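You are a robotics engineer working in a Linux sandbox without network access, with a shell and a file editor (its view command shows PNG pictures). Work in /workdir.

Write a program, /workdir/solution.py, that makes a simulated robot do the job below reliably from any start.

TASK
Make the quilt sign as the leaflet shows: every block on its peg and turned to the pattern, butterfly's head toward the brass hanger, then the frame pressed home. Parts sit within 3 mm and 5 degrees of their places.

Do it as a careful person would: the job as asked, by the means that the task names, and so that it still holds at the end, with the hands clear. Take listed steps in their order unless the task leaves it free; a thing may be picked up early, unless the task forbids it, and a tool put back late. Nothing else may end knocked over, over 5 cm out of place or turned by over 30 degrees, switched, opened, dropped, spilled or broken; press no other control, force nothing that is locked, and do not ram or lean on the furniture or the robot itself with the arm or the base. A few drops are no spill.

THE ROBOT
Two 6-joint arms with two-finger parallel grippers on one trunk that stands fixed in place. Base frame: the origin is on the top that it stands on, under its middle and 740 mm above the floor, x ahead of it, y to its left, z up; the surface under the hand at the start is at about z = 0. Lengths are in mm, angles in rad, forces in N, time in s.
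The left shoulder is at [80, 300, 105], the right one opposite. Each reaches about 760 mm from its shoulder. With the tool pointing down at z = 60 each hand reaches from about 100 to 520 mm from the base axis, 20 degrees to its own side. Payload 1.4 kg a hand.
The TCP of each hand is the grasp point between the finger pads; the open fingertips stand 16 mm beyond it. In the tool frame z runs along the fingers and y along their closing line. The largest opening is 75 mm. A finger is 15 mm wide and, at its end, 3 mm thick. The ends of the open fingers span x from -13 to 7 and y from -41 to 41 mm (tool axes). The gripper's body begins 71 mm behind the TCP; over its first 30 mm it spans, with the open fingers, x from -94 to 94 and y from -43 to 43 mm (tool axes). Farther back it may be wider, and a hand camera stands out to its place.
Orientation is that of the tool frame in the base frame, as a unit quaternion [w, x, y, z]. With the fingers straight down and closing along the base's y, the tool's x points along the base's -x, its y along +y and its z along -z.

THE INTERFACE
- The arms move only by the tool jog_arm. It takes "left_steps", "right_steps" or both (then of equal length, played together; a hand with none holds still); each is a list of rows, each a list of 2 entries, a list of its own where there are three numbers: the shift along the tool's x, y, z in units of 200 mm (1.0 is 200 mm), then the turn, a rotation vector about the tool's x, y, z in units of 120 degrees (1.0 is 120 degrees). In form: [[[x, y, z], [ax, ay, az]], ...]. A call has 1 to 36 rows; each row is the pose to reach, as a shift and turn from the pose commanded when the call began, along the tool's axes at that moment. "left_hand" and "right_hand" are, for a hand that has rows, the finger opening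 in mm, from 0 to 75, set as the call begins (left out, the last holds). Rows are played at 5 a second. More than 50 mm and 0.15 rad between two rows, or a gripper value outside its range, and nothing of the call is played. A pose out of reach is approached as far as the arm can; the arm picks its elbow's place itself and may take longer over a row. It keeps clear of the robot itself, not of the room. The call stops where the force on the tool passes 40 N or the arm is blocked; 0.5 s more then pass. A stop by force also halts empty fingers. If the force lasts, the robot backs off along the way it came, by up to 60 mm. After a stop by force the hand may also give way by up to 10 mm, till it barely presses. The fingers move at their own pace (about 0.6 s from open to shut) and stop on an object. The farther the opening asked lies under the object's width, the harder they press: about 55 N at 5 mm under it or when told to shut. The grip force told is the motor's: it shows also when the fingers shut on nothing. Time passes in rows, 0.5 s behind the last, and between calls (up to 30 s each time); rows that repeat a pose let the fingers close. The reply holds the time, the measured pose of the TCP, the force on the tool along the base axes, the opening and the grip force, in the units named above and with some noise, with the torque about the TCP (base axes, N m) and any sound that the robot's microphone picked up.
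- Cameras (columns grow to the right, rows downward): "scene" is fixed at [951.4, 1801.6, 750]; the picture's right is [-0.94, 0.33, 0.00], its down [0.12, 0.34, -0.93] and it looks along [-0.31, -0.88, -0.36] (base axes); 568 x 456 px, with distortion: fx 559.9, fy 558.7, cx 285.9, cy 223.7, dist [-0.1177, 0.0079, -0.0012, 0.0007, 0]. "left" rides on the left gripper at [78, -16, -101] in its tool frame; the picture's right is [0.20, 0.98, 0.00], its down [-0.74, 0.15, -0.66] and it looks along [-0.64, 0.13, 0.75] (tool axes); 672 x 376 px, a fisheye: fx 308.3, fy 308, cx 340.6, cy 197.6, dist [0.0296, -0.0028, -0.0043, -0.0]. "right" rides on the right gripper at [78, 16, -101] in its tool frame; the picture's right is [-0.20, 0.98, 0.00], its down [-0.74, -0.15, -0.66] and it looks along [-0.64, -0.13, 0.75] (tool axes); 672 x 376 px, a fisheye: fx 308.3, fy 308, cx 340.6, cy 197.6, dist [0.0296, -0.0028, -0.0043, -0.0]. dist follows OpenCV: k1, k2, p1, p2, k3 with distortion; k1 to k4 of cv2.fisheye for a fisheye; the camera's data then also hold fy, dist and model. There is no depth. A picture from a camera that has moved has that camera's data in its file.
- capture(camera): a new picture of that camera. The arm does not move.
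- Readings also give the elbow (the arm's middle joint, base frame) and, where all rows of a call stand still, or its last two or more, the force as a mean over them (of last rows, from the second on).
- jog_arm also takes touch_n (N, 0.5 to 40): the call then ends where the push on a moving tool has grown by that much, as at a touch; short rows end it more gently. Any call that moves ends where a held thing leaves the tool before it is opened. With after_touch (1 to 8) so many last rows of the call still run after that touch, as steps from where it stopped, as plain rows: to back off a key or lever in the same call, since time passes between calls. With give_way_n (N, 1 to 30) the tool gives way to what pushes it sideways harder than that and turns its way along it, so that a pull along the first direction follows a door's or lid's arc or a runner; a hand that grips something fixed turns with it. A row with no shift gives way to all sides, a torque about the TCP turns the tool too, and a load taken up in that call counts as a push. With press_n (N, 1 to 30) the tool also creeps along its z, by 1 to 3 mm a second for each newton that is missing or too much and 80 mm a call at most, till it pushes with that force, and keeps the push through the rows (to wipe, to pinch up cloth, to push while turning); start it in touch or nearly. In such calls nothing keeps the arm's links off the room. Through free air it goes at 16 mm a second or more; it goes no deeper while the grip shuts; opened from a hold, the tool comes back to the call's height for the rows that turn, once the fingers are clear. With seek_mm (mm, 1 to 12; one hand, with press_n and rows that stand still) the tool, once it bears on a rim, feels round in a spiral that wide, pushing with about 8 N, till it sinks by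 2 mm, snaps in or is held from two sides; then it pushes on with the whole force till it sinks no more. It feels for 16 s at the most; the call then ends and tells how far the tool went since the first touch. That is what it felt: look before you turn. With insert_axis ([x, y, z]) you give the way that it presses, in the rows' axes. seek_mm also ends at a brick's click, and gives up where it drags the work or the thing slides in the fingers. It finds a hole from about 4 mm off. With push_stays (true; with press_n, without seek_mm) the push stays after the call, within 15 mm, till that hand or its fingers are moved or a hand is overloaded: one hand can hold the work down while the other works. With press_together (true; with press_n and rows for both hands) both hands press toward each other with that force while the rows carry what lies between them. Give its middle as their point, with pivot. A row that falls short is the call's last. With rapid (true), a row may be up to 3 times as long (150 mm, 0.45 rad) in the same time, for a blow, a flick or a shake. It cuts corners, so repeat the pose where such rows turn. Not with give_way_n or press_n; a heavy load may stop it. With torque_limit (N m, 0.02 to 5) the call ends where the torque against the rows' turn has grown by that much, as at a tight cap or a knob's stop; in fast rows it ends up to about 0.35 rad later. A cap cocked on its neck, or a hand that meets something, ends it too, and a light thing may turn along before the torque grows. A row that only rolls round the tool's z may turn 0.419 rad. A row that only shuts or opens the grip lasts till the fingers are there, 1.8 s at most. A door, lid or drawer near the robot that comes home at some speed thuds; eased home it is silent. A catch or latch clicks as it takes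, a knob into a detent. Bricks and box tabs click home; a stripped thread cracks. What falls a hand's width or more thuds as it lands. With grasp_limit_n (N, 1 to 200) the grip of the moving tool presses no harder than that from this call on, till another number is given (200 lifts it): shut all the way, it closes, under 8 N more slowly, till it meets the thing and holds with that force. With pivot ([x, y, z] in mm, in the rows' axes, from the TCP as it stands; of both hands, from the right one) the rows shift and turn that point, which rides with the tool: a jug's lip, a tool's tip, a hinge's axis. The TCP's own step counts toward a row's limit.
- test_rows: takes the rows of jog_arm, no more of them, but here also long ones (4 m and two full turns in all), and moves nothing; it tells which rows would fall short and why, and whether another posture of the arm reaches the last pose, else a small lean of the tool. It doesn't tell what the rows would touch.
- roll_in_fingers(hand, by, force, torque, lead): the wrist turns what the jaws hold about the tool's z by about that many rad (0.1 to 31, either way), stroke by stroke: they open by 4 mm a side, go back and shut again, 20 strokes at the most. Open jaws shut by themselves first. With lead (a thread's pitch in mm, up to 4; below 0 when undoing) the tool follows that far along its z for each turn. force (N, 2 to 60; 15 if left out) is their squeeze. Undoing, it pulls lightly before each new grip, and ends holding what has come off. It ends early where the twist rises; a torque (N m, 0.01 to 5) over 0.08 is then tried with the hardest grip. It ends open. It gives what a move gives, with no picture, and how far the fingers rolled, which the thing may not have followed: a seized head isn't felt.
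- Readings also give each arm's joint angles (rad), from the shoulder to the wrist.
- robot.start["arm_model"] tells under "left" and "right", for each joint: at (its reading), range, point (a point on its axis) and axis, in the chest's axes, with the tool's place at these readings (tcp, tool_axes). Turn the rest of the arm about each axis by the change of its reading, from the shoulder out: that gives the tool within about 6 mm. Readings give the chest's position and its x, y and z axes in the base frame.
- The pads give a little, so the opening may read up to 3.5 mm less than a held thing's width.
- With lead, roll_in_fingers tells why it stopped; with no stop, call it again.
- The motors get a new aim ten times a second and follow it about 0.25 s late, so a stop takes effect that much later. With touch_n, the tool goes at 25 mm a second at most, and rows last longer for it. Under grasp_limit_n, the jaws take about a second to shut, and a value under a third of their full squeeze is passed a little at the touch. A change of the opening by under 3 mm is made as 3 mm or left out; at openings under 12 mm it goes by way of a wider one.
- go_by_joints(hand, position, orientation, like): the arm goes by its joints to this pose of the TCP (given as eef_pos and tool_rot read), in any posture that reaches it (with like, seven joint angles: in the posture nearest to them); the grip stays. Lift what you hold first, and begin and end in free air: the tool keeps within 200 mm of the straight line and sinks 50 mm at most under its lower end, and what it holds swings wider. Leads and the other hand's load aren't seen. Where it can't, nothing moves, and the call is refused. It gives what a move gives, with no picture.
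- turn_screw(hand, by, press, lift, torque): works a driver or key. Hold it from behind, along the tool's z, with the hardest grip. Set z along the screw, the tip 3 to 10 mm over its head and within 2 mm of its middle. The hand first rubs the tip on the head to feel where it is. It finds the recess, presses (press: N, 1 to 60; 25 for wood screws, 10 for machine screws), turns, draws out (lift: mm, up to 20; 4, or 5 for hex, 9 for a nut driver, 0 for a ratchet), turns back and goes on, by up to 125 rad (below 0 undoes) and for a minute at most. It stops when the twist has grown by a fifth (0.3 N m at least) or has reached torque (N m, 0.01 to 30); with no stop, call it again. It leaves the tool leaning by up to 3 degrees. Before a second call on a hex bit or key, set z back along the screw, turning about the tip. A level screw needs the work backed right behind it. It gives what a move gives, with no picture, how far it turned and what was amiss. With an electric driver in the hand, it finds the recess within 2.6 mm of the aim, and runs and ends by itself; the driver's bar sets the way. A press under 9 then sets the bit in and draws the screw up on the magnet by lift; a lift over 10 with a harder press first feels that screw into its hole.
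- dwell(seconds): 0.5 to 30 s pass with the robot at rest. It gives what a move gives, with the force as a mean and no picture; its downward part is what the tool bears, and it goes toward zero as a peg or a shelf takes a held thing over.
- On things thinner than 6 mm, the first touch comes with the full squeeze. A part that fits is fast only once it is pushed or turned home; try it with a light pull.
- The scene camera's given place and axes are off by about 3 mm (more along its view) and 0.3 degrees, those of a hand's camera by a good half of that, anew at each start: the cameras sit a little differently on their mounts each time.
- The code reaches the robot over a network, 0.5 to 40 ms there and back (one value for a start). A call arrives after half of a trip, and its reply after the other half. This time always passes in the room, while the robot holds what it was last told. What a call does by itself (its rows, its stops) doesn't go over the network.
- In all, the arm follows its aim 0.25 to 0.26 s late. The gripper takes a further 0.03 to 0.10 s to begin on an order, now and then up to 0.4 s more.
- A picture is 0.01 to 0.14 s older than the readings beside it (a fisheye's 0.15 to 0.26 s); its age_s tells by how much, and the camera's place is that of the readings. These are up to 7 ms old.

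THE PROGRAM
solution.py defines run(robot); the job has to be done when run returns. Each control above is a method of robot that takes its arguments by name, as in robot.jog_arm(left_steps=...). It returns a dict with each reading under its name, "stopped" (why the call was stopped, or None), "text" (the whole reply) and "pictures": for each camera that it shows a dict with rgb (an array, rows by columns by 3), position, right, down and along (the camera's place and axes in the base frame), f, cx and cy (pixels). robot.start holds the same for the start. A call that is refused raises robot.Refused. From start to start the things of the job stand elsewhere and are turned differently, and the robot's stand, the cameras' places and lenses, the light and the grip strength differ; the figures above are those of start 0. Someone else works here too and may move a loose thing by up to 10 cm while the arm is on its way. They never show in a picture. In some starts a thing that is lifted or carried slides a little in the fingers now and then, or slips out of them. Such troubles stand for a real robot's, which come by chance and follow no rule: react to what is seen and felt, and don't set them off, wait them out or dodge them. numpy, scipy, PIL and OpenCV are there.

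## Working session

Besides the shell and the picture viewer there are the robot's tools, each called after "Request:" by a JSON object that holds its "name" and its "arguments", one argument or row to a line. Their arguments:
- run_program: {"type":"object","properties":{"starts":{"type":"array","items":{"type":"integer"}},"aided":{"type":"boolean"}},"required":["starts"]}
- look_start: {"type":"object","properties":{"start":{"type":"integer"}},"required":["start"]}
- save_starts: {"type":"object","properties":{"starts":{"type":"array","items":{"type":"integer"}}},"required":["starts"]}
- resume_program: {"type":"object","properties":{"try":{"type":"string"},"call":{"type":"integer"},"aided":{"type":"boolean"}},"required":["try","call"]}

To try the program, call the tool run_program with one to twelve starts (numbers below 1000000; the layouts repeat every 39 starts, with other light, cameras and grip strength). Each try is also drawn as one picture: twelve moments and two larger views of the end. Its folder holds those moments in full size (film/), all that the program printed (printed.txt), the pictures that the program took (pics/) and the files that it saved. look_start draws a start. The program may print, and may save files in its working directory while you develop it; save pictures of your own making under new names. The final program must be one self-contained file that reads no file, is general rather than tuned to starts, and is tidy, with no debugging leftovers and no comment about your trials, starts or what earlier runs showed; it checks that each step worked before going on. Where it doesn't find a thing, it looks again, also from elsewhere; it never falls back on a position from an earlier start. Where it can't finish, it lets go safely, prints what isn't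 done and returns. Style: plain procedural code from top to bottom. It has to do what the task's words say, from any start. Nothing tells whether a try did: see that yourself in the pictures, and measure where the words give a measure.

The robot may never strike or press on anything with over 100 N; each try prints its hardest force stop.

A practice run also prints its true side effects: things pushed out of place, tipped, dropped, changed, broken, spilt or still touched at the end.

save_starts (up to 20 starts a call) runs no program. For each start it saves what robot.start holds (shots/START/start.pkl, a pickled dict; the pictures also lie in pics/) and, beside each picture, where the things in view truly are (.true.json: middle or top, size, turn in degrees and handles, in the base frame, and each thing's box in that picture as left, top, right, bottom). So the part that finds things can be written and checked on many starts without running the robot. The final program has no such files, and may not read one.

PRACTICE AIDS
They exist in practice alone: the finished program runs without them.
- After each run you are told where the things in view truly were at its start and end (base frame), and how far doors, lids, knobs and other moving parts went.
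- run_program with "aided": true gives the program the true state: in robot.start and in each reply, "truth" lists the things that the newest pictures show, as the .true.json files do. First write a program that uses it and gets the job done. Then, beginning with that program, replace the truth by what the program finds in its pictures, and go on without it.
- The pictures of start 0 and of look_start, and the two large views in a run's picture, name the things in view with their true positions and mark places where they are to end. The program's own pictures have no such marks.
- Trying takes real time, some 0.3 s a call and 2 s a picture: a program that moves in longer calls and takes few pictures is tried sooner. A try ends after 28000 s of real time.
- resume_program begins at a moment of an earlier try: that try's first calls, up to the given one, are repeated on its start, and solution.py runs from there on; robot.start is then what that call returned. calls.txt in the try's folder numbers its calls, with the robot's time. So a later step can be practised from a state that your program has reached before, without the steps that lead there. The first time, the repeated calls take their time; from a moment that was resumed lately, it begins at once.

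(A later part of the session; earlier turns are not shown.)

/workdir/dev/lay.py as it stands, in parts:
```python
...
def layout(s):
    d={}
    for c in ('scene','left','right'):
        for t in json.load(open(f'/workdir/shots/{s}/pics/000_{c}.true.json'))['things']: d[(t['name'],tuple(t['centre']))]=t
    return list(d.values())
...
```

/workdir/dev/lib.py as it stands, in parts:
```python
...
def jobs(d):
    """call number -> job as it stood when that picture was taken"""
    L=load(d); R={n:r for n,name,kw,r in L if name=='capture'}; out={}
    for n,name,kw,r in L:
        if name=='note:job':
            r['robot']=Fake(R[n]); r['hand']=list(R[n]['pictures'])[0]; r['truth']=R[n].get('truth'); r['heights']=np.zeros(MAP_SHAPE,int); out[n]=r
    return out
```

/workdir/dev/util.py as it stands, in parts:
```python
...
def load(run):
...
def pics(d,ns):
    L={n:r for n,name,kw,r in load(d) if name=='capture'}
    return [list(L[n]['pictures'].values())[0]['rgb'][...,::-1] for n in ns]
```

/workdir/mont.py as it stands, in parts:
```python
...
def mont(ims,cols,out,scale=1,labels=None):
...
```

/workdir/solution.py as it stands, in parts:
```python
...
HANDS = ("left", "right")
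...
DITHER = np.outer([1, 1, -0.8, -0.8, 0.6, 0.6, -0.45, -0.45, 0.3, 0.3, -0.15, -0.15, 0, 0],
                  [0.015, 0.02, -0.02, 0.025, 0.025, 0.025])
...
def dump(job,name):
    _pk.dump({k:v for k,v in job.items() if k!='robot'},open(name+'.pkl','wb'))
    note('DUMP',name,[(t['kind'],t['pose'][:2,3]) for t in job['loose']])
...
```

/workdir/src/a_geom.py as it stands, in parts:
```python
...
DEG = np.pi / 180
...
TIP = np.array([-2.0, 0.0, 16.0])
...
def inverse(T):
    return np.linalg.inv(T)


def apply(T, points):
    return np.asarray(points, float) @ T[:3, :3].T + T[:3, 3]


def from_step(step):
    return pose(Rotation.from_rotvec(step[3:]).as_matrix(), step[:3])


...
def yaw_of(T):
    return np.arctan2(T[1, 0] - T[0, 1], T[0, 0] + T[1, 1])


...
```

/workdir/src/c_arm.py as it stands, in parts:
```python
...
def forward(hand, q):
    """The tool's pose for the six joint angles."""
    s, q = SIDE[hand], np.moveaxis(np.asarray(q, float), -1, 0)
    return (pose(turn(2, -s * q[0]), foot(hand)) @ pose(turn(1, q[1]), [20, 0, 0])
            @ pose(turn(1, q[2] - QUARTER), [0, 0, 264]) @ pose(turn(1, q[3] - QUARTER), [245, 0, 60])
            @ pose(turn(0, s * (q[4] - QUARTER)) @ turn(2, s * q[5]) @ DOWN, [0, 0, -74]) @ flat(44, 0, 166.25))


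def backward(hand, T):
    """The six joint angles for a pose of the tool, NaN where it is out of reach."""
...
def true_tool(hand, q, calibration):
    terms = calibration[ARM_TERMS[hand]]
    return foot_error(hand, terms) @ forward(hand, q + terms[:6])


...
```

```bash
cd /workdir && for f in dev/logwrap.py dev/debug.py dev/lib.py dev/dig.py dev/t_pg.py dev/x2.py dev/x3.py dev/p1.py dev/util.py; do echo "## $f"; cat $f; done; ls runs | tail -20; ls runs/013_start1
```

```text
## dev/logwrap.py

import pickle as _pk, time as _tm
class _Log:
    def __init__(self, robot):
        self._r = robot; self.start = robot.start; self.Refused = robot.Refused; self._n = 0
        self._f = open('log.pkl', 'wb'); self._put('start', {}, robot.start)
    def _put(self, name, kw, r):
        _pk.dump((self._n, name, kw, r), self._f); self._f.flush(); self._n += 1
    def note(self, name, data):
        _pk.dump((self._n - 1, 'note:' + name, {}, data), self._f); self._f.flush()
    def __getattr__(self, name):
        fn = getattr(self._r, name)
        def call(**kw):
            r = fn(**kw); self._put(name, kw, r); return r
        return call
## dev/debug.py

np.set_printoptions(precision=1,suppress=True,linewidth=250)
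_ROBOT=[]
_F=open('notes.txt','w')
def note(*a):
    import re
    print(_ROBOT[0]._n-1 if _ROBOT else '',re.sub(r'np\.float\d+|array|(?<=[ \[]) +','',' '.join(str(x) for x in a)),file=_F,flush=True)
def mmdeg(T):
    e=to_step(T); return np.r_[e[:3],np.degrees(e[3:])]
def report(job,h,tag,T):
    r=job['reading']; N=tool_now(job,h)
    note(tag,h[0],'t',r['clock'],'tip',apply(N,TIP),'err',apply(N,TIP)-apply(T,TIP),round(np.degrees(np.linalg.norm(to_step(inverse(T)@N)[3:])),1),'F',r[h+'_ft_force'],'gap',r[h+'_finger_gap'],('STOP '+r['stopped']) if r['stopped'] else '',[l[:170] for l in r['text'].split('\n') if l and not l.startswith(('clock','left_','right_','chest','right joints','left joints'))] or '')
def dump(job,name):
    _pk.dump({k:v for k,v in job.items() if k!='robot'},open(name+'.pkl','wb'))
    note('DUMP',name,[(t['kind'],t['pose'][:2,3]) for t in job['loose']])
def snap(job):
    d={k:v for k,v in job.items() if k not in ('robot','heights','reading')}
    d['reading']={k:v for k,v in job['reading'].items() if k not in ('pictures','truth')}
    _ROBOT[0].note('job',d)
## dev/lib.py
import glob,sys
from util import *
for _f in sorted(glob.glob('/workdir/src/*.py')): exec(compile(open(_f).read(),_f,'exec'))
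def campose(pic):
    return pose(Rotation.from_matrix(np.array([pic['right'],pic['down'],pic['along']]).T).as_matrix(),pic['position'])
def draw(view,items,k=2,mask=True):
    im=cv2.resize(view['image'].astype(np.uint8)[...,::-1],None,fx=k,fy=k,interpolation=cv2.INTER_CUBIC)
    if mask:
        c,_=cv2.findContours(cv2.resize(view['clear'].astype(np.uint8),None,fx=k,fy=k,interpolation=0),cv2.RETR_LIST,cv2.CHAIN_APPROX_NONE); cv2.drawContours(im,c,-1,(255,128,0),1)
    for it in items:
        T,model=it[:2]; e=model(inverse(T)[:3,3])
        if len(it)>2: e=unhidden(e,inverse(T)[:3,3],[(inverse(T)@B,h) for B,h in it[2]])
        if not len(e): continue
        ins,found,px,n=find_edges(view,moved_edges(T,e),0.6,mask)
        pr=project(view,apply(T,e[:,:3])); ok=found&(np.linalg.norm(pr-px,axis=1)<0.9)
        for p,a,b in zip(pr,ins,ok):
            if a: cv2.circle(im,(int((p[0]+.5)*k),int((p[1]+.5)*k)),1,(0,255,0) if b else (255,0,255),-1)
    return im
note=report=snap=dump=lambda *a:None
def mmdeg(T):
    e=to_step(T); return np.r_[e[:3],np.degrees(e[3:])]
class Fake:
    def __init__(s,r): s.r=r
    def capture(s,camera): return s.r
def jobs(d):
    """call number -> job as it stood when that picture was taken"""
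    L=load(d); R={n:r for n,name,kw,r in L if name=='capture'}; out={}
    for n,name,kw,r in L:
        if name=='note:job':
            r['robot']=Fake(R[n]); r['hand']=list(R[n]['pictures'])[0]; r['truth']=R[n].get('truth'); r['heights']=np.zeros(MAP_SHAPE,int); out[n]=r
    return out
## dev/dig.py
import sys,re,glob
for d in sys.argv[1:]:
  for dd in sorted(glob.glob('/workdir/runs/'+d+'*')):
    print('==',dd.split('/')[-1]); line=''
    for l in open(dd+'/notes.txt'):
        w=l.split(); n=w[0]; tag=w[1]
        if tag=='PLAN':
            print(line); m=re.match(r'\d+ PLAN (\(.*?\) )?(\w+) (\w+) (\w+) (\S+) \[(.*?)\] \[(.*?)\] (\S+)',l)
            line=f"{n} {m[1] or ''}{m[2][:5]} {m[3][0]}{float(m[8]):.0f}{'' if m[4]=='True' else '>'} c{m[5]} {[round(float(x)) for x in m[6].split()]}:"
        elif tag=='pregrasp': line+=' p'
        elif tag=='grip': line+='' if ' True ' in l else f' GRIP?{n}'
        elif tag=='above': line+=' a'
        elif tag=='lowered': line+=' L'+str(round(float(re.findall(r'\[(.*?)\]',l)[0].split()[2])))
        elif tag=='check': line+=' ck'
        elif tag=='fingers': line+=' f'+str(round(float(re.search(r'gap (\S+)',l)[1])))
        elif tag in('LOST',): line+=f' LOST{n}'
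        elif tag=='PRESS': print(line); line=f'{n} PRESS'
        elif tag=='frame': line+=' fr'+w[2]
        elif tag.isupper() and tag!='DUMP': line+=f' {tag}@{n}'
        if 'STOP' in l: line+=f' STOP{n}'
        if 'heard' in l: line+=' '+re.search(r'heard: ([^\']*)',l)[1][:12]+f'@{n}'
        if 'out of reach' in l: line+=f' SHORT{n}'
    print(line)
## dev/t_pg.py
from lib import *
ims=[];lab=[]
for a in sys.argv[1:]:
    d,ns=a.split(':'); J=jobs('/workdir/runs/'+d)
    for n in map(int,ns.split(',')):
        job=J[n]; h=job['hand']; held=job['held'] and dict(job['held']); v=take_view(job,h); cam=camera_of(job,v)
        if held: k=held['kind']; guess=inverse(held['grip']@job['mount'][h]); prior=spread(3,3,4,4); reach=(4,2.5,1.2,0.7)
        else:
            tip=flat(*apply(tool_now(job,h),TIP)); t=min(job['loose'],key=lambda t:apart(t['pose'],tip)-(80 if t['kind']=='frame' else 0)); k=t['kind']; guess=inverse(cam)@t['pose']; prior=spread(8,1,0.5,4); reach=(8,5,2.5,1.2,0.7)
        f=fit_thing(v,k,guess,prior,reach)
        print(d,n,k,round(f['share'],2),f['count'],f.get('face'),mmdeg(inverse(guess)@f['pose']),[(g['kind'],round(g['range'])) for g in v['fits']])
        ims.append(draw(v,[(f['pose'],frame_edges if k=='frame' else lambda e:block_edges(k,e))],2)); lab.append(f'{d[4:]}:{n}')
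mont(ims,2,'/workdir/v/a.png',0.75,lab)
## dev/x2.py

def resume(robot,path):
    robot=_Log(robot); _ROBOT.append(robot)
    job=_pk.load(open(path,'rb')); job['robot']=robot; job['reading']=robot.start
    return job
def tru(job,tag,names=('frame','board')):
    note('TRUTH',tag,[(t['name'],t['centre'],t['yaw'],{k:v for k,v in t.items() if k not in ('name','centre','yaw','size','box')}) for t in job['reading'].get('truth',[]) if any(n in t['name'] for n in names)])
def run(robot):
    job=resume(robot,'/workdir/runs/009_start0/blocks.pkl')
    print(place_frame(job)); dump(job,'frame'); tru(job,'end')
## dev/x3.py

def run(robot):
    job=resume(robot,'/workdir/runs/010_start0/frame.pkl')
    B=board_pose(job['calibration']); job['bias']*=0
    def cap(tag,hand='right'):
        r=job['robot'].capture(camera=hand); snap(job); job['reading']['truth']=r.get('truth',[]); tru(job,tag,('frame',))
    def extra():
        note([l for l in job['reading']['text'].split('\n') if not l.startswith(('clock','left_','right_','chest','right joints','left joints'))])
    head=yaw_of(tool_now(job,'right')@pose(DOWN,np.zeros(3)))
    T={'right':tool_pose(*apply(B,[FRAME_WALL,0,48]),head),'left':tool_pose(*apply(B,[-FRAME_WALL,0,48]),head+np.pi)}
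    for hand in ('right','left'):
        travel(job,hand,raised(job,hand,T[hand],25),0); extra()
        settle(job,hand,flat(0,0,5)@T[hand]); job['bias']*=0
    cap('before')
    for d in (8,16,24,32,40,48,0):
        for hand in ('right','left'):
            move(job,hand,flat(0,0,-d)@T[hand],5); extra()
        cap(d)
    for hand in ('right','left'): move(job,hand,flat(0,0,25)@T[hand]); extra()
    cap('after')
    park(job,'right')
    for tilt,r,z in ((45,470,190),(60,500,220),(70,520,200)):
        az=np.arctan2(160-300,792-60)
        travel(job,'left',raised(job,'left',tool_pose(60+r*np.cos(az),300+r*np.sin(az),z,az,tilt*DEG),0),75); cap('leaf','left')
## dev/p1.py
from util import *
import sys
d=sys.argv[1]; ns=[int(a) for a in sys.argv[4:]]
mont(pics('/workdir/runs/'+d,ns),int(sys.argv[2]),'/workdir/v/a.png',float(sys.argv[3]),ns)
## dev/util.py
import pickle,numpy as np,cv2,sys
sys.path.insert(0,'/workdir')
from mont import mont
from scipy.spatial.transform import Rotation as Rot
np.set_printoptions(precision=2,suppress=True,linewidth=200)
def load(run):
    import glob
    d=glob.glob(f'/workdir/runs/{run:03d}_*')[0] if isinstance(run,int) else run
    out=[]
    with open(d+'/log.pkl','rb') as f:
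        while True:
            try: out.append(pickle.load(f))
            except (EOFError,pickle.UnpicklingError): break
    return out
def shot(s): return pickle.load(open(f'/workdir/shots/{s}/start.pkl','rb'))
def pics(d,ns):
    L={n:r for n,name,kw,r in load(d) if name=='capture'}
    return [list(L[n]['pictures'].values())[0]['rgb'][...,::-1] for n in ns]
003_start32
004_start0
005_start0
006_start0
006_start12
006_start13
006_start39
006_start6
007_start0
008_start0
009_start0
010_start0
011_start0
012_start0
013_start0
013_start1
013_start4
013_start7
blocks.pkl
calls.txt
film
film.png
frame.pkl
log.pkl
notes.txt
pics
printed.txt
solution.py
survey.pkl
```

```bash
cd /workdir && awk '$1>=478 && $1<=530' runs/013_start1/notes.txt | cut -c1-420; sed -n 495,505p runs/013_start1/calls.txt | cut -c1-200
```

```text
478 move r t 1068.5 tip [484.8 -115.6 51. ] err [0.2 0.6 2. ] 0.3 F [-4.9, -2.4, -1.5] gap 44.0 
479 move r t 1072.4 tip [482.6 -117. 13. ] err [-1.9 -0.8 -5. ] 0.5 F [1.1, 1.2, -1.4] gap 44.0 
480 move r t 1076.0 tip [485.1 -116.2 18. ] err [0.6 0.1 -0. ] 0.2 F [5.8, 3.2, 1.7] gap 44.0 
481  board right 0.0 0 False [0. 0. 0. -0. 0. 0.]
481  pregrasp [3.1 -1.1 0.5] [543.8 -61.1 -0.5]
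482 move r t 1079.8 tip [482.1 -114.8 17. ] err [0.1 0.3 -0.5] 0.2 F [-2.6, -1.8, -0.5] gap 44.0 
483  board right 0.0 0 False [0. 0. 0. 0. -0. -0.]
484 fingers r t 1081.5 tip [482.1 -114.8 17. ] err [0. 0. 0.] 0.0 F [-1.7, -0.9, -1.2] gap 44.0 
485 rise r t 1083.6 tip [481.9 -115. 74. ] err [-0.1 -0.2 -2.9] 0.2 F [-1.1, -0.7, -2.1] gap 44.0 
486  board right 0.9 22 False [0. 0.7 -2. 0.1 -0.3 -0.3]
486 PLAN frame right True 2.5 [544.9 -62.4] [285.4 137. ] 10.000000000000012
486  way cost 4.0
487 travel r t 1089.9 tip [481. -113.6 78.8] err [-2.3 3. 2.8] 0.7 F [-5.2, -1.1, -2.6] gap 44.0 
488  board right 0.0 0 False [-0. 0. 0. -0. 0. 0.]
489 move r t 1094.2 tip [483.3 -114.4 45.7] err [-0.4 0.3 -3.3] 0.3 F [2.9, 0.8, 1.0] gap 44.0 
490 move r t 1097.7 tip [484.3 -115.3 50.4] err [0.6 -0.6 1.4] 0.4 F [3.0, 1.1, 0.6] gap 44.0 
491 move r t 1101.7 tip [483.6 -114.9 19. ] err [-0.1 -0.3 1. ] 0.2 F [-3.3, -1.1, -1.0] gap 44.0 
492  board right 0.0 0 False [0. 0. 0. -0. 0. 0.]
492  pregrasp [0.9 -0.3 1.8] [544.6 -60.6 -0.9]
493 move r t 1105.6 tip [482.1 -115.3 17.1] err [-0.6 -0.6 -0. ] 0.4 F [-0.4, 0.4, -0.5] gap 44.0 
494  board right 0.0 0 False [0. 0. 0. -0. 0. 0.]
494  pregrasp [-1.5 0.7 0. ] [545.5 -62. -1. ]
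495 fingers r t 1107.6 tip [482.1 -114.2 17.6] err [0. 0. 0.] 0.0 F [-2.7, -1.0, 0.4] gap 21.6 
496 rise r t 1109.2 tip [475.7 -116.6 39.1] err [-6.4 -2.4 -6.4] 1.9 F [-3.0, -2.3, -3.6] gap 21.6 
497  grip 0.96 90 None True [0.1 -1.9 -0.1 -0.3 -0.2 -0.2]
497  board right 0.0 0 False [-0. 0. 0. -0. -0. 0.]
497  way cost 11.0
499 travel r t 1115.8 tip [463. 20.4 157.8] err [120.6 -57.4 77.7] 29.0 F [14.0, -11.4, 14.4] gap 21.6 
500 move r t 1119.6 tip [469. 22.7 154.1] err [126.7 -55.1 88. ] 29.7 F [15.9, -11.6, 16.1] gap 21.6 
501 move r t 1124.2 tip [482.4 19.1 154.7] err [140. -58.7 88.6] 35.3 F [4.1, 3.3, 3.9] gap 21.6 STOP stopped in row 18 (right hand): the arm was blocked; the commanded pose is now the measured one ['stops so far: 1', 'stopped in row 18 (right hand): the arm was blocked; the commanded pose is now the measured one']
502 rise r t 1126.3 tip [463.3 3. 155.1] err [-19.1 -16.1 -44.6] 5.2 F [6.3, -2.4, -1.2] gap 21.6 ['stops so far: 1']
502  way cost 9.8
504 travel r t 1131.7 tip [244. -217.4 44.5] err [-9. -2.6 -3.9] 2.9 F [0.1, 1.7, -1.5] gap 21.6 ['stops so far: 1']
505  grip 0.87 84 None True [0. -5.5 -1.8 -4.1 0.2 -0. ]
505  board right 0.0 0 False [0. 0. 0. -0. 0. 0.]
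506 move r t 1135.9 tip [243.5 -215.7 25. ] err [-7.4 -4.4 -4.3] 2.0 F [0.9, -0.4, -1.7] gap 21.6 ['stops so far: 1']
507 move r t 1139.5 tip [250. -211.9 29.4] err [-1. -0.6 0. ] 0.3 F [-0.9, -0.5, -2.7] gap 21.6 ['stops so far: 1']
508 move r t 1143.4 tip [249.9 -210.6 19.5] err [-1.1 0.8 1.2] 0.3 F [-0.3, 0.1, -1.7] gap 21.6 ['stops so far: 1']
509 fingers r t 1144.9 tip [251.2 -210.6 19.9] err [0. 0. 0.] 0.0 F [-1.8, 0.4, -1.3] gap 44.4 ['stops so far: 1']
510 rise r t 1147.3 tip [256.5 -208.5 80.2] err [5.3 2. 0.3] 1.1 F [-0.9, 0.3, -1.4] gap 44.4 ['stops so far: 1']
511  board right 0.0 0 False [0. 0. 0. -0. 0. -0.]
511 PLAN frame right True 1.5 [323.8 -173. ] [285.4 137. ] 0.0
511  way cost 2.0
512 travel r t 1151.3 tip [285.2 -103.5 76.2] err [2.6 -1.5 0.2] 1.2 F [-2.1, -3.2, -1.9] gap 44.4 ['stops so far: 1']
513  board right 0.9 334 True [2.5 -1.8 -0.7 -0.1 -0.6 0.1]
514 move r t 1156.2 tip [283.6 -102. 47.3] err [0.9 0.2 -1.7] 0.1 F [2.3, 1.2, 1.8] gap 44.4 ['stops so far: 1']
515 move r t 1160.1 tip [282.6 -102. 19. ] err [-0. 0.2 1. ] 0.2 F [-0.1, 1.2, -0.6] gap 44.4 ['stops so far: 1']
516  board right 0.9 278 True [0.6 0.7 -0.4 0.3 -0.2 -0.4]
516  pregrasp [0.1 1.4 1.4] [323.7 -174.3 -0.6]
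517 fingers r t 1162.5 tip [283.1 -102.2 18.7] err [0. 0. 0.] 0.0 F [0.3, -0.5, -1.5] gap 21.6 ['stops so far: 1']
518 rise r t 1164.0 tip [281.9 -103. 35.5] err [-1.2 -0.8 -11.2] 1.1 F [0.5, -0.3, -3.9] gap 21.6 ['stops so far: 1']
519  grip 0.87 94 None True [-1.2 -0. -1.3 -0.2 0.2 -0.2]
519  board right 0.92 318 True [1.1 0.9 -0.4 0.2 -0.3 -0.4]
519  way cost 9.3
520 travel r t 1169.6 tip [224.1 75.7 76.3] err [-2.6 -4. -4.9] 1.8 F [-2.7, -5.0, -4.8] gap 21.6 ['stops so far: 1']
521 move r t 1173.3 tip [224.6 76.3 61.6] err [-2.1 -3.4 -5.6] 1.5 F [-0.7, 1.6, -1.1] gap 21.6 ['stops so far: 1']
522 move r t 1176.8 tip [223.5 76.7 61.8] err [-3.2 -3. -5.4] 1.3 F [-0.1, -1.5, -3.5] gap 21.6 ['stops so far: 1']
523 move r t 1180.3 tip [227.2 80.2 67.8] err [0.5 0.6 0.6] 0.2 F [-0.1, 1.6, -1.3] gap 21.6 ['stops so far: 1']
524  grip 0.81 91 None True [0.1 -0.3 -0.5 -0.3 -0.2 -0.1]
524  board right 0.88 178 True [-1.3 -0.4 2.7 0.2 -0.1 0.2]
524  above frame [-0.8 0.3 33.5] [-0.5 -0.4 -0.5]
525 move r t 1185.3 tip [226.7 78.7 52.6] err [-0.2 -0.4 0.5] 0.4 F [-0.6, 1.1, -2.0] gap 21.6 ['stops so far: 1']
526  grip 0.84 93 None True [-0.1 0.1 0.2 0.1 0.1 -0. ]
526  board right 0.95 153 True [-0.2 -0. 0.4 0.3 -0. -0. ]
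526  lowered frame 18 [-0.6 0.8 19.8] [0.4 -0.4 0. ]
527 move r t 1190.1 tip [226.7 79.8 42.8] err [-0.1 0.8 2. ] 0.4 F [-0.2, -1.9, -2.8] gap 21.6 ['stops so far: 1']
528  grip 0.89 98 None True [0. -0. 0.1 0. 0. 0. ]
528  board right 0.94 154 True [-0. -0.7 0.1 0.1 0.1 0.1]
528  lowered frame 7 [-0.2 -0.4 10.8] [0.3 -0.2 0.1]
529 fingers r t 1192.2 tip [227.3 80.6 42.7] err [0. 0. 0.] 0.0 F [-0.2, -0.2, -0.1] gap 36.5 ['stops so far: 1']
530 rise r t 1194.5 tip [224.1 72.9 104.1] err [-3.2 -7.6 1.5] 1.5 F [2.1, 4.7, 0.1] gap 36.5 ['stops so far: 1']
495 1107.6 s jog_arm
496 1109.2 s jog_arm
497 1109.2 s capture
498 1115.1 s jog_arm
499 1115.8 s go_by_joints
500 1119.6 s jog_arm
501 1124.2 s jog_arm
502 1126.3 s jog_arm
503 1131.0 s jog_arm
504 1131.7 s go_by_joints
505 1131.7 s capture
```

```bash
cd /workdir && cat > dev/q1.py <<'E'
from lib import *
L=load('/workdir/runs/013_start1')
for n,name,kw,r in L:
    if 495<=n<=503 and not name.startswith('note'):
        print(n,name,{k:(len(v) if isinstance(v,list) else v) for k,v in kw.items()})
        print(r['text'][:900]); print()
E
cd dev && python3 q1.py | cut -c1-400 | head -120
```

```text
495 jog_arm {'right_steps': 4, 'right_hand': 0.0}
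clock: 1107.6
left_eef_pos: [203.9, 430.9, 155.4]
left_tool_rot: [-0.032, -0.39, 0.92, 0.008]
left_ft_force: [1.0, -0.5, -1.0]
left_mean force: [0.49, 0.21, -0.63]
left_wrist_torque: [-0.01, -0.07, 0.01]
left_finger_gap: 74.8
left_finger_force: 0.1
left_joint angles: [-0.726, -0.073, 0.0, 1.787, 1.484, 1.606, 0.077]
left_elbow: [60.0, 299.9, 367.9]
right_eef_pos: [480.0, -112.3, 32.3]
right_tool_rot: [0.076, 0.399, 0.912, -0.048]
right_ft_force: [-2.7, -1.0, 0.4]
right_mean force: [-3.59, -1.42, -0.06]
right_wrist_torque: [0.07, -0.14, 0.04]
right_finger_gap: 21.6
right_finger_force: 57.3
right_joint angles: [0.396, 0.827, 0.0, 1.007, 1.272, 1.747, 1.218]
right_elbow: [258.1, -216.9, 284.0]
right joints allow a turn about the tool's z of: [0.698, -3.316]
chest position: [0.0, 0.1, 104.9]
chest axes: [[1.0, 0.0, 0.0], [0.0, 1.0, 0.0], [0.0, 0.0, 1.0]]

496 jog_arm {'right_steps': 5}
clock: 1109.2
left_eef_pos: [203.3, 430.3, 155.6]
left_tool_rot: [-0.033, -0.39, 0.92, 0.007]
left_ft_force: [-0.3, 1.1, -0.8]
left_mean force: [-0.2, -0.03, -0.95]
left_wrist_torque: [-0.01, -0.05, 0.0]
left_finger_gap: 74.8
left_finger_force: 0.0
left_joint angles: [-0.726, -0.073, 0.0, 1.787, 1.487, 1.606, 0.077]
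left_elbow: [60.0, 299.9, 367.9]
right_eef_pos: [473.8, -114.4, 55.0]
right_tool_rot: [0.065, 0.398, 0.913, -0.06]
right_ft_force: [-3.0, -2.3, -3.6]
right_mean force: [-4.65, -2.18, -3.86]
right_wrist_torque: [-0.1, 0.17, 0.0]
right_finger_gap: 21.6
right_finger_force: 57.0
right_joint angles: [0.396, 0.836, 0.0, 0.906, 1.396, 1.747, 1.216]
right_elbow: [259.0, -217.2, 281.7]
right joints allow a turn about the tool's z of: [0.698, -0.698]
chest position: [0.0, 0.1, 104.9]
chest axes: [[1.0, 0.0, 0.0], [0.0, 1.0, 0.0], [0.0, 0.0, 1.0]]

497 capture {'camera': 'right'}
taken

498 jog_arm {'right_steps': 25}
clock: 1115.1
left_eef_pos: [203.4, 430.4, 155.8]
left_tool_rot: [-0.032, -0.39, 0.92, 0.007]
left_ft_force: [-1.4, -0.6, -0.6]
left_mean force: [-0.24, -0.32, -0.63]
left_wrist_torque: [0.02, -0.06, 0.01]
left_finger_gap: 74.8
left_finger_force: 0.1
left_joint angles: [-0.726, -0.073, 0.0, 1.785, 1.487, 1.606, 0.077]
left_elbow: [60.0, 299.9, 367.9]
right_eef_pos: [454.9, 12.7, 172.2]
right_tool_rot: [0.278, -0.311, 0.903, -0.103]
right_ft_force: [14.6, -11.0, 14.0]
right_mean force: [12.81, -12.54, 12.58]
right_wrist_torque: [-0.04, -0.15, -0.27]
right_finger_gap: 21.6
right_finger_force: 57.3
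right_joint angles: [0.805, 0.871, 0.0, 0.442, 1.393, 2.0, 0.044]
right_elbow: [214.1, -140.1, 275.0]
right joints allow a turn about the tool's z of: [1.92, -2.269]
chest position: [0.0, 0.1, 104.9]
chest axes: [[1.0, 0.0, 0.0002], [0.0, 1.0, 0.0], [-0.0002, 0.0, 1.0]]

499 go_by_joints {'hand': 'right', 'position': 3, 'orientation': 4, 'like': 7}
clock: 1115.8
left_eef_pos: [203.4, 430.4, 155.8]
left_tool_rot: [-0.032, -0.39, 0.92, 0.007]
left_ft_force: [0.6, 0.4, -1.0]
left_wrist_torque: [0.01, -0.08, 0.02]
left_finger_gap: 74.8
left_finger_force: 0.0
left_joint angles: [-0.726, -0.073, 0.0, 1.785, 1.487, 1.606, 0.077]
left_elbow: [60.0, 299.9, 367.9]
right_eef_pos: [455.2, 12.9, 172.1]
right_tool_rot: [0.28, -0.313, 0.902, -0.102]
right_ft_force: [14.0, -11.4, 14.4]
right_wrist_torque: [-0.13, -0.28, -0.28]
right_finger_gap: 21.6
right_finger_force: 56.9
right_joint angles: [0.805, 0.859, 0.0, 0.468, 1.374, 1.998, 0.037]
right_elbow: [212.0, -142.1, 278.0]
chest position: [0.0, 0.1, 104.9]
chest axes: [[1.0, 0.0, 0.0002], [0.0, 1.0, 0.0], [-0.0002, 0.0, 1.0]]

500 jog_arm {'right_steps': 16}
clock: 1119.6
left_eef_pos: [203.4, 430.5, 155.9]
left_tool_rot: [-0.033, -0.39, 0.92, 0.008]
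left_ft_force: [0.3, 0.0, -1.2]
left_wrist_torque: [0.01, -0.08, -0.02]
left_finger_gap: 74.8
left_finger_force: 0.1
left_joint angles: [-0.726, -0.073, 0.0, 1.785, 1.487, 1.606, 0.077]
left_elbow: [60.0, 299.9, 367.9]
right_eef_pos: [460.7, 16.2, 167.8]
right_tool_rot: [0.294, -0.323, 0.895, -0.094]
right_ft_force: [15.9, -11.6, 16.1]
right_wrist_torque: [-0.01, 0.03, 0.05]
right_finger_gap: 21.6
right_finger_force: 57.3
right_joint angles: [0.799, 0.794, 0.0, 0.616, 1.251, 1.988, 0.005]
right_elbow: [205.0, -150.9, 290.0]
right joints allow a turn about the tool's z of: [1.92, -2.269]
chest position: [0.0, 0.1, 104.9]
chest axes: [[1.0, 0.0, 0.0002], [0.0, 1.0, 0.0001], [-0.0002, -0.0001, 1.0]]

501 jog_arm {'right_steps': 18}
clock: 1124.2
```

```bash
cd /workdir && ls runs/013_start1/film; python3 - <<'E'
import json,glob
f=sorted(glob.glob('/workdir/shots/1/pics/*.true.json'))
print(f)
for t in json.load(open([x for x in f if 'scene' in x][0])): print({k:v for k,v in t.items() if k!='box'})
E
cat dev/lay.py
```

```text
00_0s.png
01_39s.png
02_81s.png
03_132s.png
04_191s.png
05_272s.png
06_427s.png
07_594s.png
08_778s.png
09_915s.png
10_1072s.png
11_1230s.png
['/workdir/shots/1/pics/000_left.true.json', '/workdir/shots/1/pics/000_right.true.json', '/workdir/shots/1/pics/000_scene.true.json']
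from lib import *
import json
def layout(s):
    d={}
    for c in ('scene','left','right'):
        for t in json.load(open(f'/workdir/shots/{s}/pics/000_{c}.true.json'))['things']: d[(t['name'],tuple(t['centre']))]=t
    return list(d.values())
if __name__=='__main__':
    L=load('/workdir/runs/005_start0'); ns=[n for n,name,kw,r in L if name=='capture' and 'right' in r['pictures']]
    mont(pics('/workdir/runs/005_start0',ns[:4]),2,'/workdir/v/a.png',1.3,ns)
    ims=[]
    for s in range(39):
        im=np.full((340,260,3),255,np.uint8); px=lambda p:np.stack([(p[...,0]+150)/4.5,(750-p[...,1])/4.5],-1).round().astype(np.int32)
        for t in layout(s):
            n=t['name']; a,b=np.array(t['size'][:2])/2
            P=apply(flat(*t['centre'],t['yaw']*DEG),[[a,b,0],[-a,b,0],[-a,-b,0],[a,-b,0]])
            col=(0,0,255) if 'red q' in n else (255,0,0) if 'blue q' in n else (0,160,0) if 'green q' in n else (0,200,230) if 'butterfly b' in n else (30,60,110) if 'frame' in n else (120,180,220) if 'board' in n else (130,130,130)
            cv2.fillPoly(im,[px(P)],col)
        for y in (300,-300): cv2.circle(im,tuple(px(np.array([60,y])).tolist()),int(465/4.5),(0,0,0),1); cv2.circle(im,tuple(px(np.array([60,y])).tolist()),8,(0,0,0),-1)
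        cv2.circle(im,tuple(px(np.array([0,0])).tolist()),8,(90,0,0),-1); cv2.putText(im,str(s),(3,20),0,0.7,(0,0,0),2); im[:,-1]=0; im[-1]=0
        ims.append(im)
    mont(ims,8,'/workdir/v/b.png')Traceback (most recent call last):
  File "<stdin>", line 4, in <module>
AttributeError: 'str' object has no attribute 'items'
```

View /workdir/runs/013_start1/film.png

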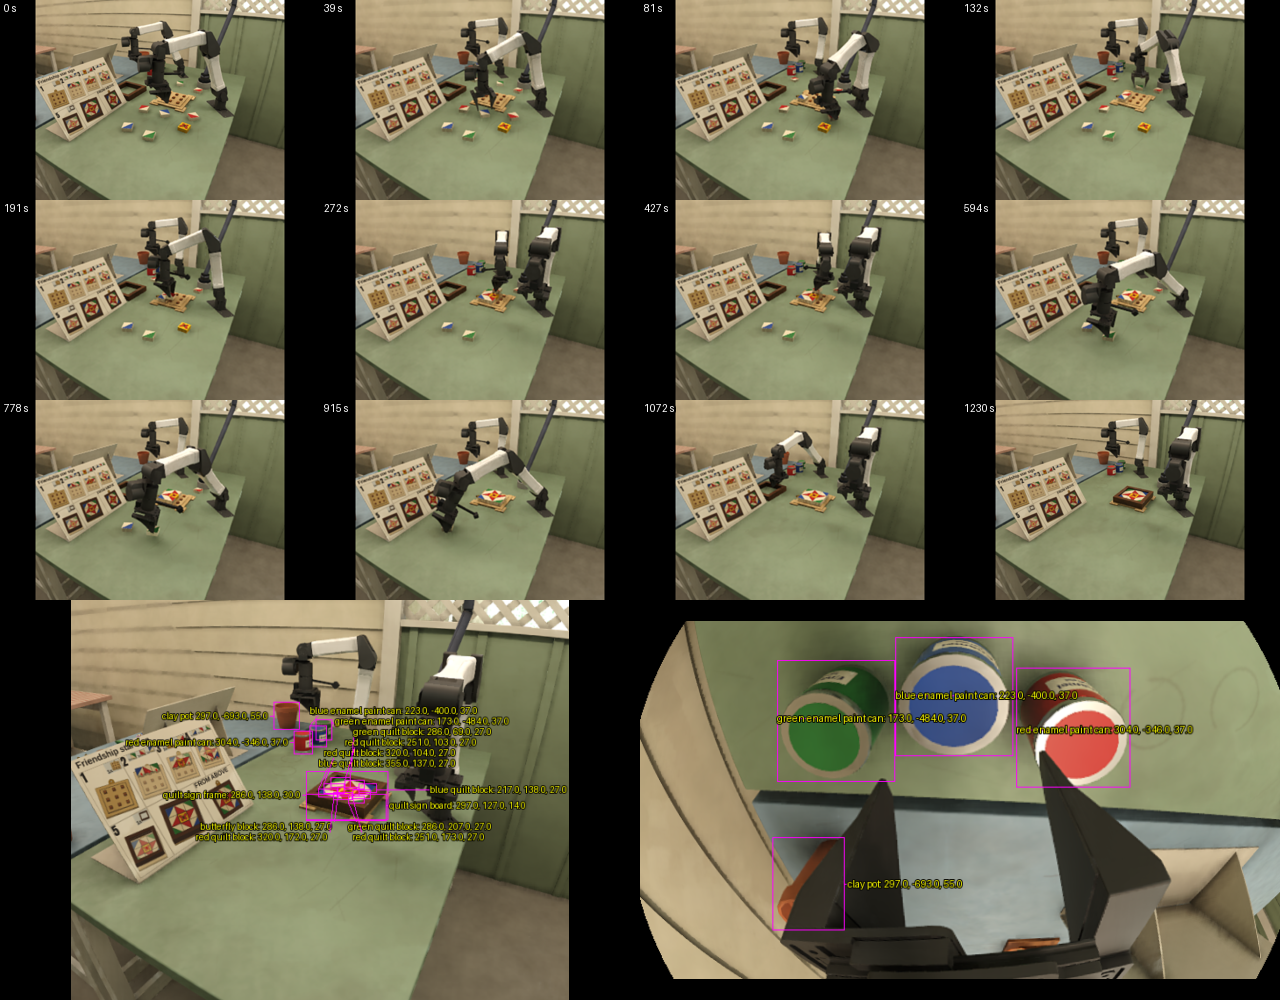

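```bash
cd /workdir/dev && cat > q1.py <<'E'
from lay import *
for t in layout(1): print({k:v for k,v in t.items() if k!='box'})
J=jobs('/workdir/runs/013_start1'); job=J[497]
L=load('/workdir/runs/013_start1')
kw=[kw for n,name,kw,r in L if n==498 and name=='jog_arm'][0]
T0=forward('right',job['command']['right'])
for s in kw['right_steps']:
    T=T0@from_step(np.r_[np.array(s[0])*200,np.array(s[1])*120*DEG])
    F=T@inverse(job['held']['grip'])
    print(apply(T,TIP).round(),backward('right',T).round(2),F[:3,3].round(),round(yaw_of(F)/DEG))
print(pics('/workdir/runs/013_start1',[497])[0].shape)
mont(pics('/workdir/runs/013_start1',[486,488,497,505]),2,'/workdir/v/a.png',1.0,[486,488,497,505])
E
python3 q1.py
```

```text
{'name': 'blue quilt block', 'centre': [391.0, 281.0, 10.0], 'size': [48.0, 48.0, 20.0], 'yaw': 176.0, 'tilt': 0, 'foot_top_z': [0.0, 20.0]}
{'name': 'red quilt block', 'centre': [257.0, 352.0, 10.0], 'size': [48.0, 48.0, 20.0], 'yaw': -2.0, 'tilt': 0, 'foot_top_z': [0.0, 20.0]}
{'name': 'green quilt block', 'centre': [515.0, 440.0, 10.0], 'size': [48.0, 48.0, 20.0], 'yaw': 58.0, 'tilt': 0, 'foot_top_z': [0.0, 20.0]}
{'name': 'red quilt block', 'centre': [313.0, -209.0, 10.0], 'size': [48.0, 48.0, 20.0], 'yaw': -149.0, 'tilt': 0, 'foot_top_z': [0.0, 20.0]}
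{'name': 'butterfly block', 'centre': [340.0, 428.0, 10.0], 'size': [48.0, 48.0, 20.0], 'yaw': -49.0, 'tilt': 0, 'foot_top_z': [0.0, 20.0]}
{'name': 'red quilt block', 'centre': [82.0, 69.0, 10.0], 'size': [48.0, 48.0, 20.0], 'yaw': 32.0, 'tilt': 0, 'foot_top_z': [0.0, 20.0]}
{'name': 'green quilt block', 'centre': [154.0, -82.0, 10.0], 'size': [48.0, 48.0, 20.0], 'yaw': 157.0, 'tilt': 0, 'foot_top_z': [0.0, 20.0]}
{'name': 'red quilt block', 'centre': [486.0, 204.0, 10.0], 'size': [48.0, 48.0, 20.0], 'yaw': -122.0, 'tilt': 0, 'foot_top_z': [0.0, 20.0]}
{'name': 'blue quilt block', 'centre': [599.0, 347.0, 10.0], 'size': [48.0, 48.0, 20.0], 'yaw': 69.0, 'tilt': 0, 'foot_top_z': [0.0, 20.0]}
{'name': 'quilt sign frame', 'centre': [545.0, -61.0, 17.0], 'size': [186.0, 186.0, 35.0], 'yaw': 131.0, 'tilt': 0, 'foot_top_z': [0.0, 35.0]}
{'name': 'red enamel paint can', 'centre': [304.0, -346.0, 37.0], 'size': [74.0, 74.0, 74.0], 'yaw': -136.0, 'tilt': 0, 'foot_top_z': [0.0, 74.0]}
{'name': 'quilt sign board', 'centre': [298.0, 127.0, 14.0], 'size': [186.0, 218.0, 28.0], 'yaw': -135.0, 'tilt': 0, 'foot_top_z': [0.0, 28.0]}
{'name': 'blue enamel paint can', 'centre': [223.0, -400.0, 37.0], 'size': [74.0, 74.0, 74.0], 'yaw': -148.0, 'tilt': 0, 'foot_top_z': [0.0, 74.0]}
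{'name': 'green enamel paint can', 'centre': [173.0, -484.0, 37.0], 'size': [74.0, 74.0, 74.0], 'yaw': -119.0, 'tilt': 0, 'foot_top_z': [0.0, 74.0]}
{'name': 'daisy spinner leaflet', 'centre': [743.0, -319.0, 133.0], 'size': [420.0, 193.0, 265.0], 'yaw': 45.0, 'tilt': 0, 'foot_top_z': [0.0, 265.0]}
{'name': 'quilt sign leaflet', 'centre': [784.0, 164.0, 133.0], 'size': [420.0, 193.0, 265.0], 'yaw': -135.0, 'tilt': 0, 'foot_top_z': [0.0, 265.0]}
[ 464. -124.   54.] [0.39 0.72 1.05 1.33 1.75 1.22] [525. -69.  34.] 43
[ 446. -133.   61.] [0.39 0.62 1.19 1.3  1.75 1.22] [506. -78.  41.] 43
[ 427. -142.   67.] [0.39 0.52 1.31 1.27 1.75 1.21] [487. -86.  47.] 43
[ 416. -137.   70.] [0.41 0.49 1.35 1.26 1.74 1.17] [473. -78.  50.] 46
[ 410. -125.   71.] [0.44 0.49 1.34 1.26 1.73 1.1 ] [461. -61.  51.] 52
[ 404. -114.   72.] [0.47 0.5  1.33 1.25 1.72 1.04] [448. -45.  52.] 57
[ 398. -103.   73.] [0.51 0.5  1.33 1.25 1.71 0.97] [435. -30.  52.] 63
[392. -92.  73.] [0.54 0.5  1.32 1.25 1.71 0.9 ] [421. -16.  53.] 69
[385. -82.  74.] [0.57 0.5  1.32 1.24 1.7  0.83] [406.  -3.  54.] 74
[378. -72.  75.] [0.6  0.5  1.31 1.24 1.69 0.77] [392.   9.  55.] 80
[371. -62.  76.] [0.63 0.5  1.31 1.24 1.68 0.7 ] [377.  20.  56.] 86
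[364. -52.  77.] [0.67 0.51 1.3  1.23 1.67 0.63] [362.  30.  57.] 92
[357. -43.  77.] [0.7  0.51 1.3  1.23 1.66 0.57] [347.  39.  58.] 97
[350. -33.  78.] [0.73 0.51 1.29 1.23 1.65 0.5 ] [331.  46.  59.] 103
[343. -24.  79.] [0.76 0.51 1.28 1.22 1.64 0.43] [316.  53.  60.] 109
[335. -15.  80.] [0.79 0.51 1.28 1.22 1.64 0.37] [301.  59.  61.] 114
[328.  -6.  81.] [0.83 0.52 1.27 1.22 1.63 0.3 ] [287.  65.  62.] 120
[320.   3.  81.] [0.86 0.52 1.27 1.21 1.62 0.23] [272.  69.  62.] 126
[312.  11.  82.] [0.89 0.52 1.26 1.21 1.61 0.17] [258.  73.  63.] 131
[307.  21.  83.] [0.92 0.53 1.24 1.21 1.6  0.11] [248.  78.  64.] 136
[320.  39.  83.] [0.92 0.64 1.07 1.28 1.6  0.11] [261.  95.  64.] 136
[333.  56.  83.] [0.92 0.76 0.87 1.36 1.6  0.11] [274. 113.  64.] 136
[346.  74.  83.] [0.92 0.94 0.54 1.5  1.6  0.11] [287. 130.  64.] 136
[346.  74.  83.] [0.92 0.94 0.54 1.5  1.6  0.11] [287. 130.  64.] 136
[346.  74.  83.] [0.92 0.94 0.54 1.5  1.6  0.11] [287. 130.  64.] 136
(376, 672, 3)
```

View /workdir/v/a.png

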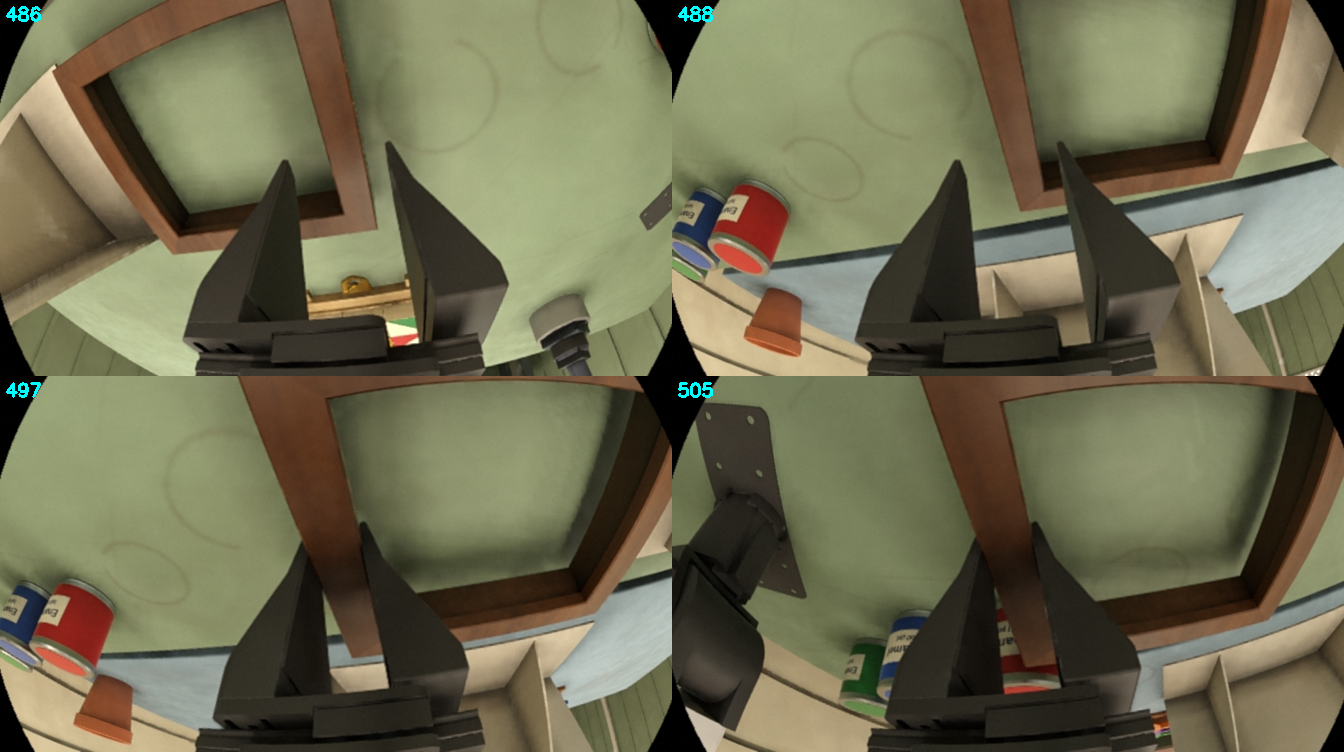

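```bash
cd /workdir/dev && cat > q1.py <<'E'
from lay import *
J=jobs('/workdir/runs/013_start1'); job=J[497]
L=load('/workdir/runs/013_start1')
for n,name,kw,r in L:
    if n in (496,498,499,500,501,502,503) and not name.startswith('note'):
        q=np.delete(r['right_joint angles'],2); T=true_tool('right',q,job['calibration']); F=T@inverse(job['held']['grip'])
        print(n,q,'tip',apply(T,TIP).round(),'F',r['right_ft_force'],'tq',r['right_wrist_torque'])
        print('   frame foot',apply(F,[[93,93,0],[-93,93,0],[-93,-93,0],[93,-93,0]]).round().tolist(),'cam',apply(T,[90,16,-105]).round(),'front',apply(T,[-94,0,-71]).round(),'wrist',apply(T,[-44,0,-166]).round())
E
python3 q1.py; grep -n "side eff\|hardest\|touch" -i ../runs/013_start1/*.txt | head
```

```text
496 [0.4  0.84 0.91 1.4  1.75 1.22] tip [ 476. -117.   39.] F [-3.0, -2.3, -3.6] tq [-0.1, 0.17, 0.0]
   frame foot [[545.0, 69.0, 16.0], [405.0, -54.0, 23.0], [529.0, -194.0, 20.0], [668.0, -71.0, 14.0]] cam [417. -21. 143.] front [ 529. -172.  140.] wrist [ 488. -121.  225.]
498 [0.81 0.87 0.44 1.39 2.   0.04] tip [463.  20. 158.] F [14.6, -11.0, 14.0] tq [-0.04, -0.15, -0.27]
   frame foot [[314.0, 102.0, 54.0], [407.0, -46.0, 117.0], [545.0, 65.0, 174.0], [453.0, 213.0, 111.0]] cam [325. -23. 210.] front [473.  75. 272.] wrist [386.  45. 327.]
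499 [0.81 0.86 0.47 1.37 2.   0.04] tip [463.  20. 158.] F [14.0, -11.4, 14.4] tq [-0.13, -0.28, -0.28]
   frame foot [[315.0, 102.0, 53.0], [408.0, -46.0, 117.0], [545.0, 66.0, 174.0], [452.0, 213.0, 111.0]] cam [326. -24. 209.] front [473.  76. 271.] wrist [386.  44. 326.]
500 [0.8  0.79 0.62 1.25 1.99 0.01] tip [469.  23. 154.] F [15.9, -11.6, 16.1] tq [-0.01, 0.03, 0.05]
   frame foot [[321.0, 102.0, 48.0], [416.0, -44.0, 111.0], [550.0, 70.0, 173.0], [454.0, 216.0, 110.0]] cam [332. -26. 202.] front [475.  76. 269.] wrist [388.  42. 321.]
501 [0.81 0.81 0.61 1.21 2.1  0.01] tip [482.  19. 155.] F [4.1, 3.3, 3.9] tq [-0.09, 0.03, 0.01]
   frame foot [[347.0, 100.0, 32.0], [430.0, -48.0, 110.0], [563.0, 63.0, 178.0], [480.0, 211.0, 100.0]] cam [340. -21. 193.] front [482.  78. 267.] wrist [389.  50. 313.]
502 [0.81 0.83 0.55 1.37 2.1  0.06] tip [463.   3. 155.] F [6.3, -2.4, -1.2] tq [-0.12, -0.41, -0.15]
   frame foot [[323.0, 83.0, 39.0], [406.0, -64.0, 118.0], [547.0, 45.0, 171.0], [464.0, 192.0, 92.0]] cam [323. -30. 205.] front [472.  67. 264.] wrist [382.  45. 318.]
503 [ 0.37 -0.16  2.22  1.16  1.72  1.36] tip [ 235. -216.   45.] F [3.2, 1.6, -2.1] tq [-0.15, 0.14, 0.05]
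   frame foot [[334.0, -45.0, 18.0], [176.0, -142.0, 32.0], [273.0, -300.0, 23.0], [431.0, -203.0, 9.0]] cam [ 200. -112.  152.] front [ 284. -280.  142.] wrist [ 257. -224.  230.]
```

```bash
cd /workdir/dev && cat > sag.py <<'E'
from lib import *
import os
def rows(d):
    """commanded and measured joints at the end of each jog; replays the commands"""
    L=load(d); cmd={}; out=[]; held=None; prev={}
    for n,name,kw,r in L:
        if name=='go_by_joints':
            h=kw['hand']; cmd[h]=np.delete(kw['like'],2) if not r['stopped'] else np.delete(r[h+'_joint angles'],2)
        elif name=='jog_arm':
            h='left' if 'left_steps' in kw else 'right'
            T0=forward(h,cmd[h]); Q=np.array([backward(h,T0@from_step(np.r_[np.array(s[0])*200,np.array(s[1])*120*DEG])) for s in kw[h+'_steps']])
            q=np.delete(r[h+'_joint angles'],2); g=r[h+'_finger_gap']; ff=r[h+'_finger_force']
            load_=0 if ff<20 else (2 if 14<g<26 else 1 if 42<g<52 else 0)
            shake=len(Q)>=14 and np.allclose(Q[-14:]-Q[-1],DITHER,atol=2e-3)
            if r['stopped']: cmd[h]=q
            else:
                cmd[h]=Q[-1]
                out.append(dict(n=n,h=h,cmd=Q[-1],q=q,load=load_,shake=shake,F=r[h+'_ft_force'],Q=Q,q0=prev.get(h,q),gap=g))
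            prev[h]=q
    return out
if __name__=='__main__':
    D={d:rows('/workdir/runs/'+d) for d in ('013_start0','013_start1','013_start4','013_start7')}
    pickle.dump(D,open('/tmp/sag.pkl','wb'))
    for d,R in D.items():
        for h in HANDS:
            for ld in (0,1,2):
                S=[r for r in R if r['h']==h and r['shake'] and r['load']==ld and apply(forward(h,r['q']),TIP)[2]>(10,55,65)[ld]]
                if len(S)<5: continue
                E=np.array([r['q']-r['cmd'] for r in S])*1000
                print(d,h,ld,len(S),'mean',E.mean(0).round(1),'sd',E.std(0).round(1))
E
python3 sag.py; ls -la --time-style=full-iso ../runs/013_start0/solution.py ../runs/013_start*/printed.txt ../runs/012_start0/printed.txt; ls -la --time-style=full-iso ../solution.py
```

```text
013_start0 left 0 57 mean [ 0.1  0.2  2.   0.5 -0.9  0.3] sd [1.6 5.  4.5 6.7 2.2 2.5]
013_start0 left 1 73 mean [-0.6 -0.3  2.8 -0.9 -0.5 -0.2] sd [1.7 2.2 2.5 2.6 1.6 2.4]
013_start0 right 0 9 mean [-0.   2.3  1.2 -1.4  0.2 -0.4] sd [2.1 3.5 2.9 2.  1.3 2.4]
013_start0 right 2 5 mean [ -0.6  21.9   9.7  12.  -17.8   0.5] sd [0.7 2.1 4.7 1.6 1.4 1.3]
013_start1 left 0 34 mean [ 0.1  2.   2.5 -2.2 -0.1  0.6] sd [1.5 3.1 4.6 4.5 1.9 1.9]
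013_start1 left 1 28 mean [-0.9  1.7  3.1 -1.8 -0.2 -0. ] sd [1.2 1.9 2.4 2.2 1.8 2.4]
013_start1 right 0 23 mean [-0.4  2.2  4.  -3.2 -0.9 -0.9] sd [1.2 2.3 3.9 3.  2.  1.9]
013_start1 right 1 33 mean [-0.2  2.7  7.  -3.6 -1.2  0.2] sd [1.5 3.6 5.6 3.8 1.7 1.9]
013_start4 left 0 6 mean [ 0.3  0.3  0.9  0.3 -0.4  1.4] sd [1.6 1.5 5.4 2.4 0.5 3.3]
013_start4 left 1 7 mean [-0.1  5.4 -3.2  3.5 -1.7  0.6] sd [1.6 2.2 7.8 5.1 1.2 2. ]
013_start4 right 0 56 mean [-0.1  1.   4.5 -1.8 -0.4 -1.4] sd [1.4 4.9 8.4 5.8 2.  2.2]
013_start4 right 1 44 mean [ 0.7  2.4  2.9 -2.3  1.5  0.3] sd [1.4 2.7 4.1 2.8 1.3 2. ]
013_start7 left 0 72 mean [ 0.2  1.8  4.1 -0.7 -0.6  0. ] sd [1.7 4.5 9.1 5.9 2.1 1.9]
013_start7 left 1 48 mean [ 0.6  2.1  2.3 -0.6  0.7  0.3] sd [1.6 2.7 3.1 2.9 1.8 2.6]
-rw-r--r-- 1 agent agent     0 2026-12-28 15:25:46.522822268 +0000 ../runs/012_start0/printed.txt
-rw-r--r-- 1 agent agent    24 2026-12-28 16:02:26.898450103 +0000 ../runs/013_start0/printed.txt
-rw-r--r-- 1 agent agent 74719 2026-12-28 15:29:46.680395041 +0000 ../runs/013_start0/solution.py
-rw-r--r-- 1 agent agent    24 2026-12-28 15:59:42.312405010 +0000 ../runs/013_start1/printed.txt
-rw-r--r-- 1 agent agent    69 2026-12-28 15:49:57.075508559 +0000 ../runs/013_start4/printed.txt
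-rw-r--r-- 1 agent agent    24 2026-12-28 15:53:43.119084356 +0000 ../runs/013_start7/printed.txt
-rw-r--r-- 1 agent agent 74719 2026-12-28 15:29:03.522813421 +0000 ../solution.py
```

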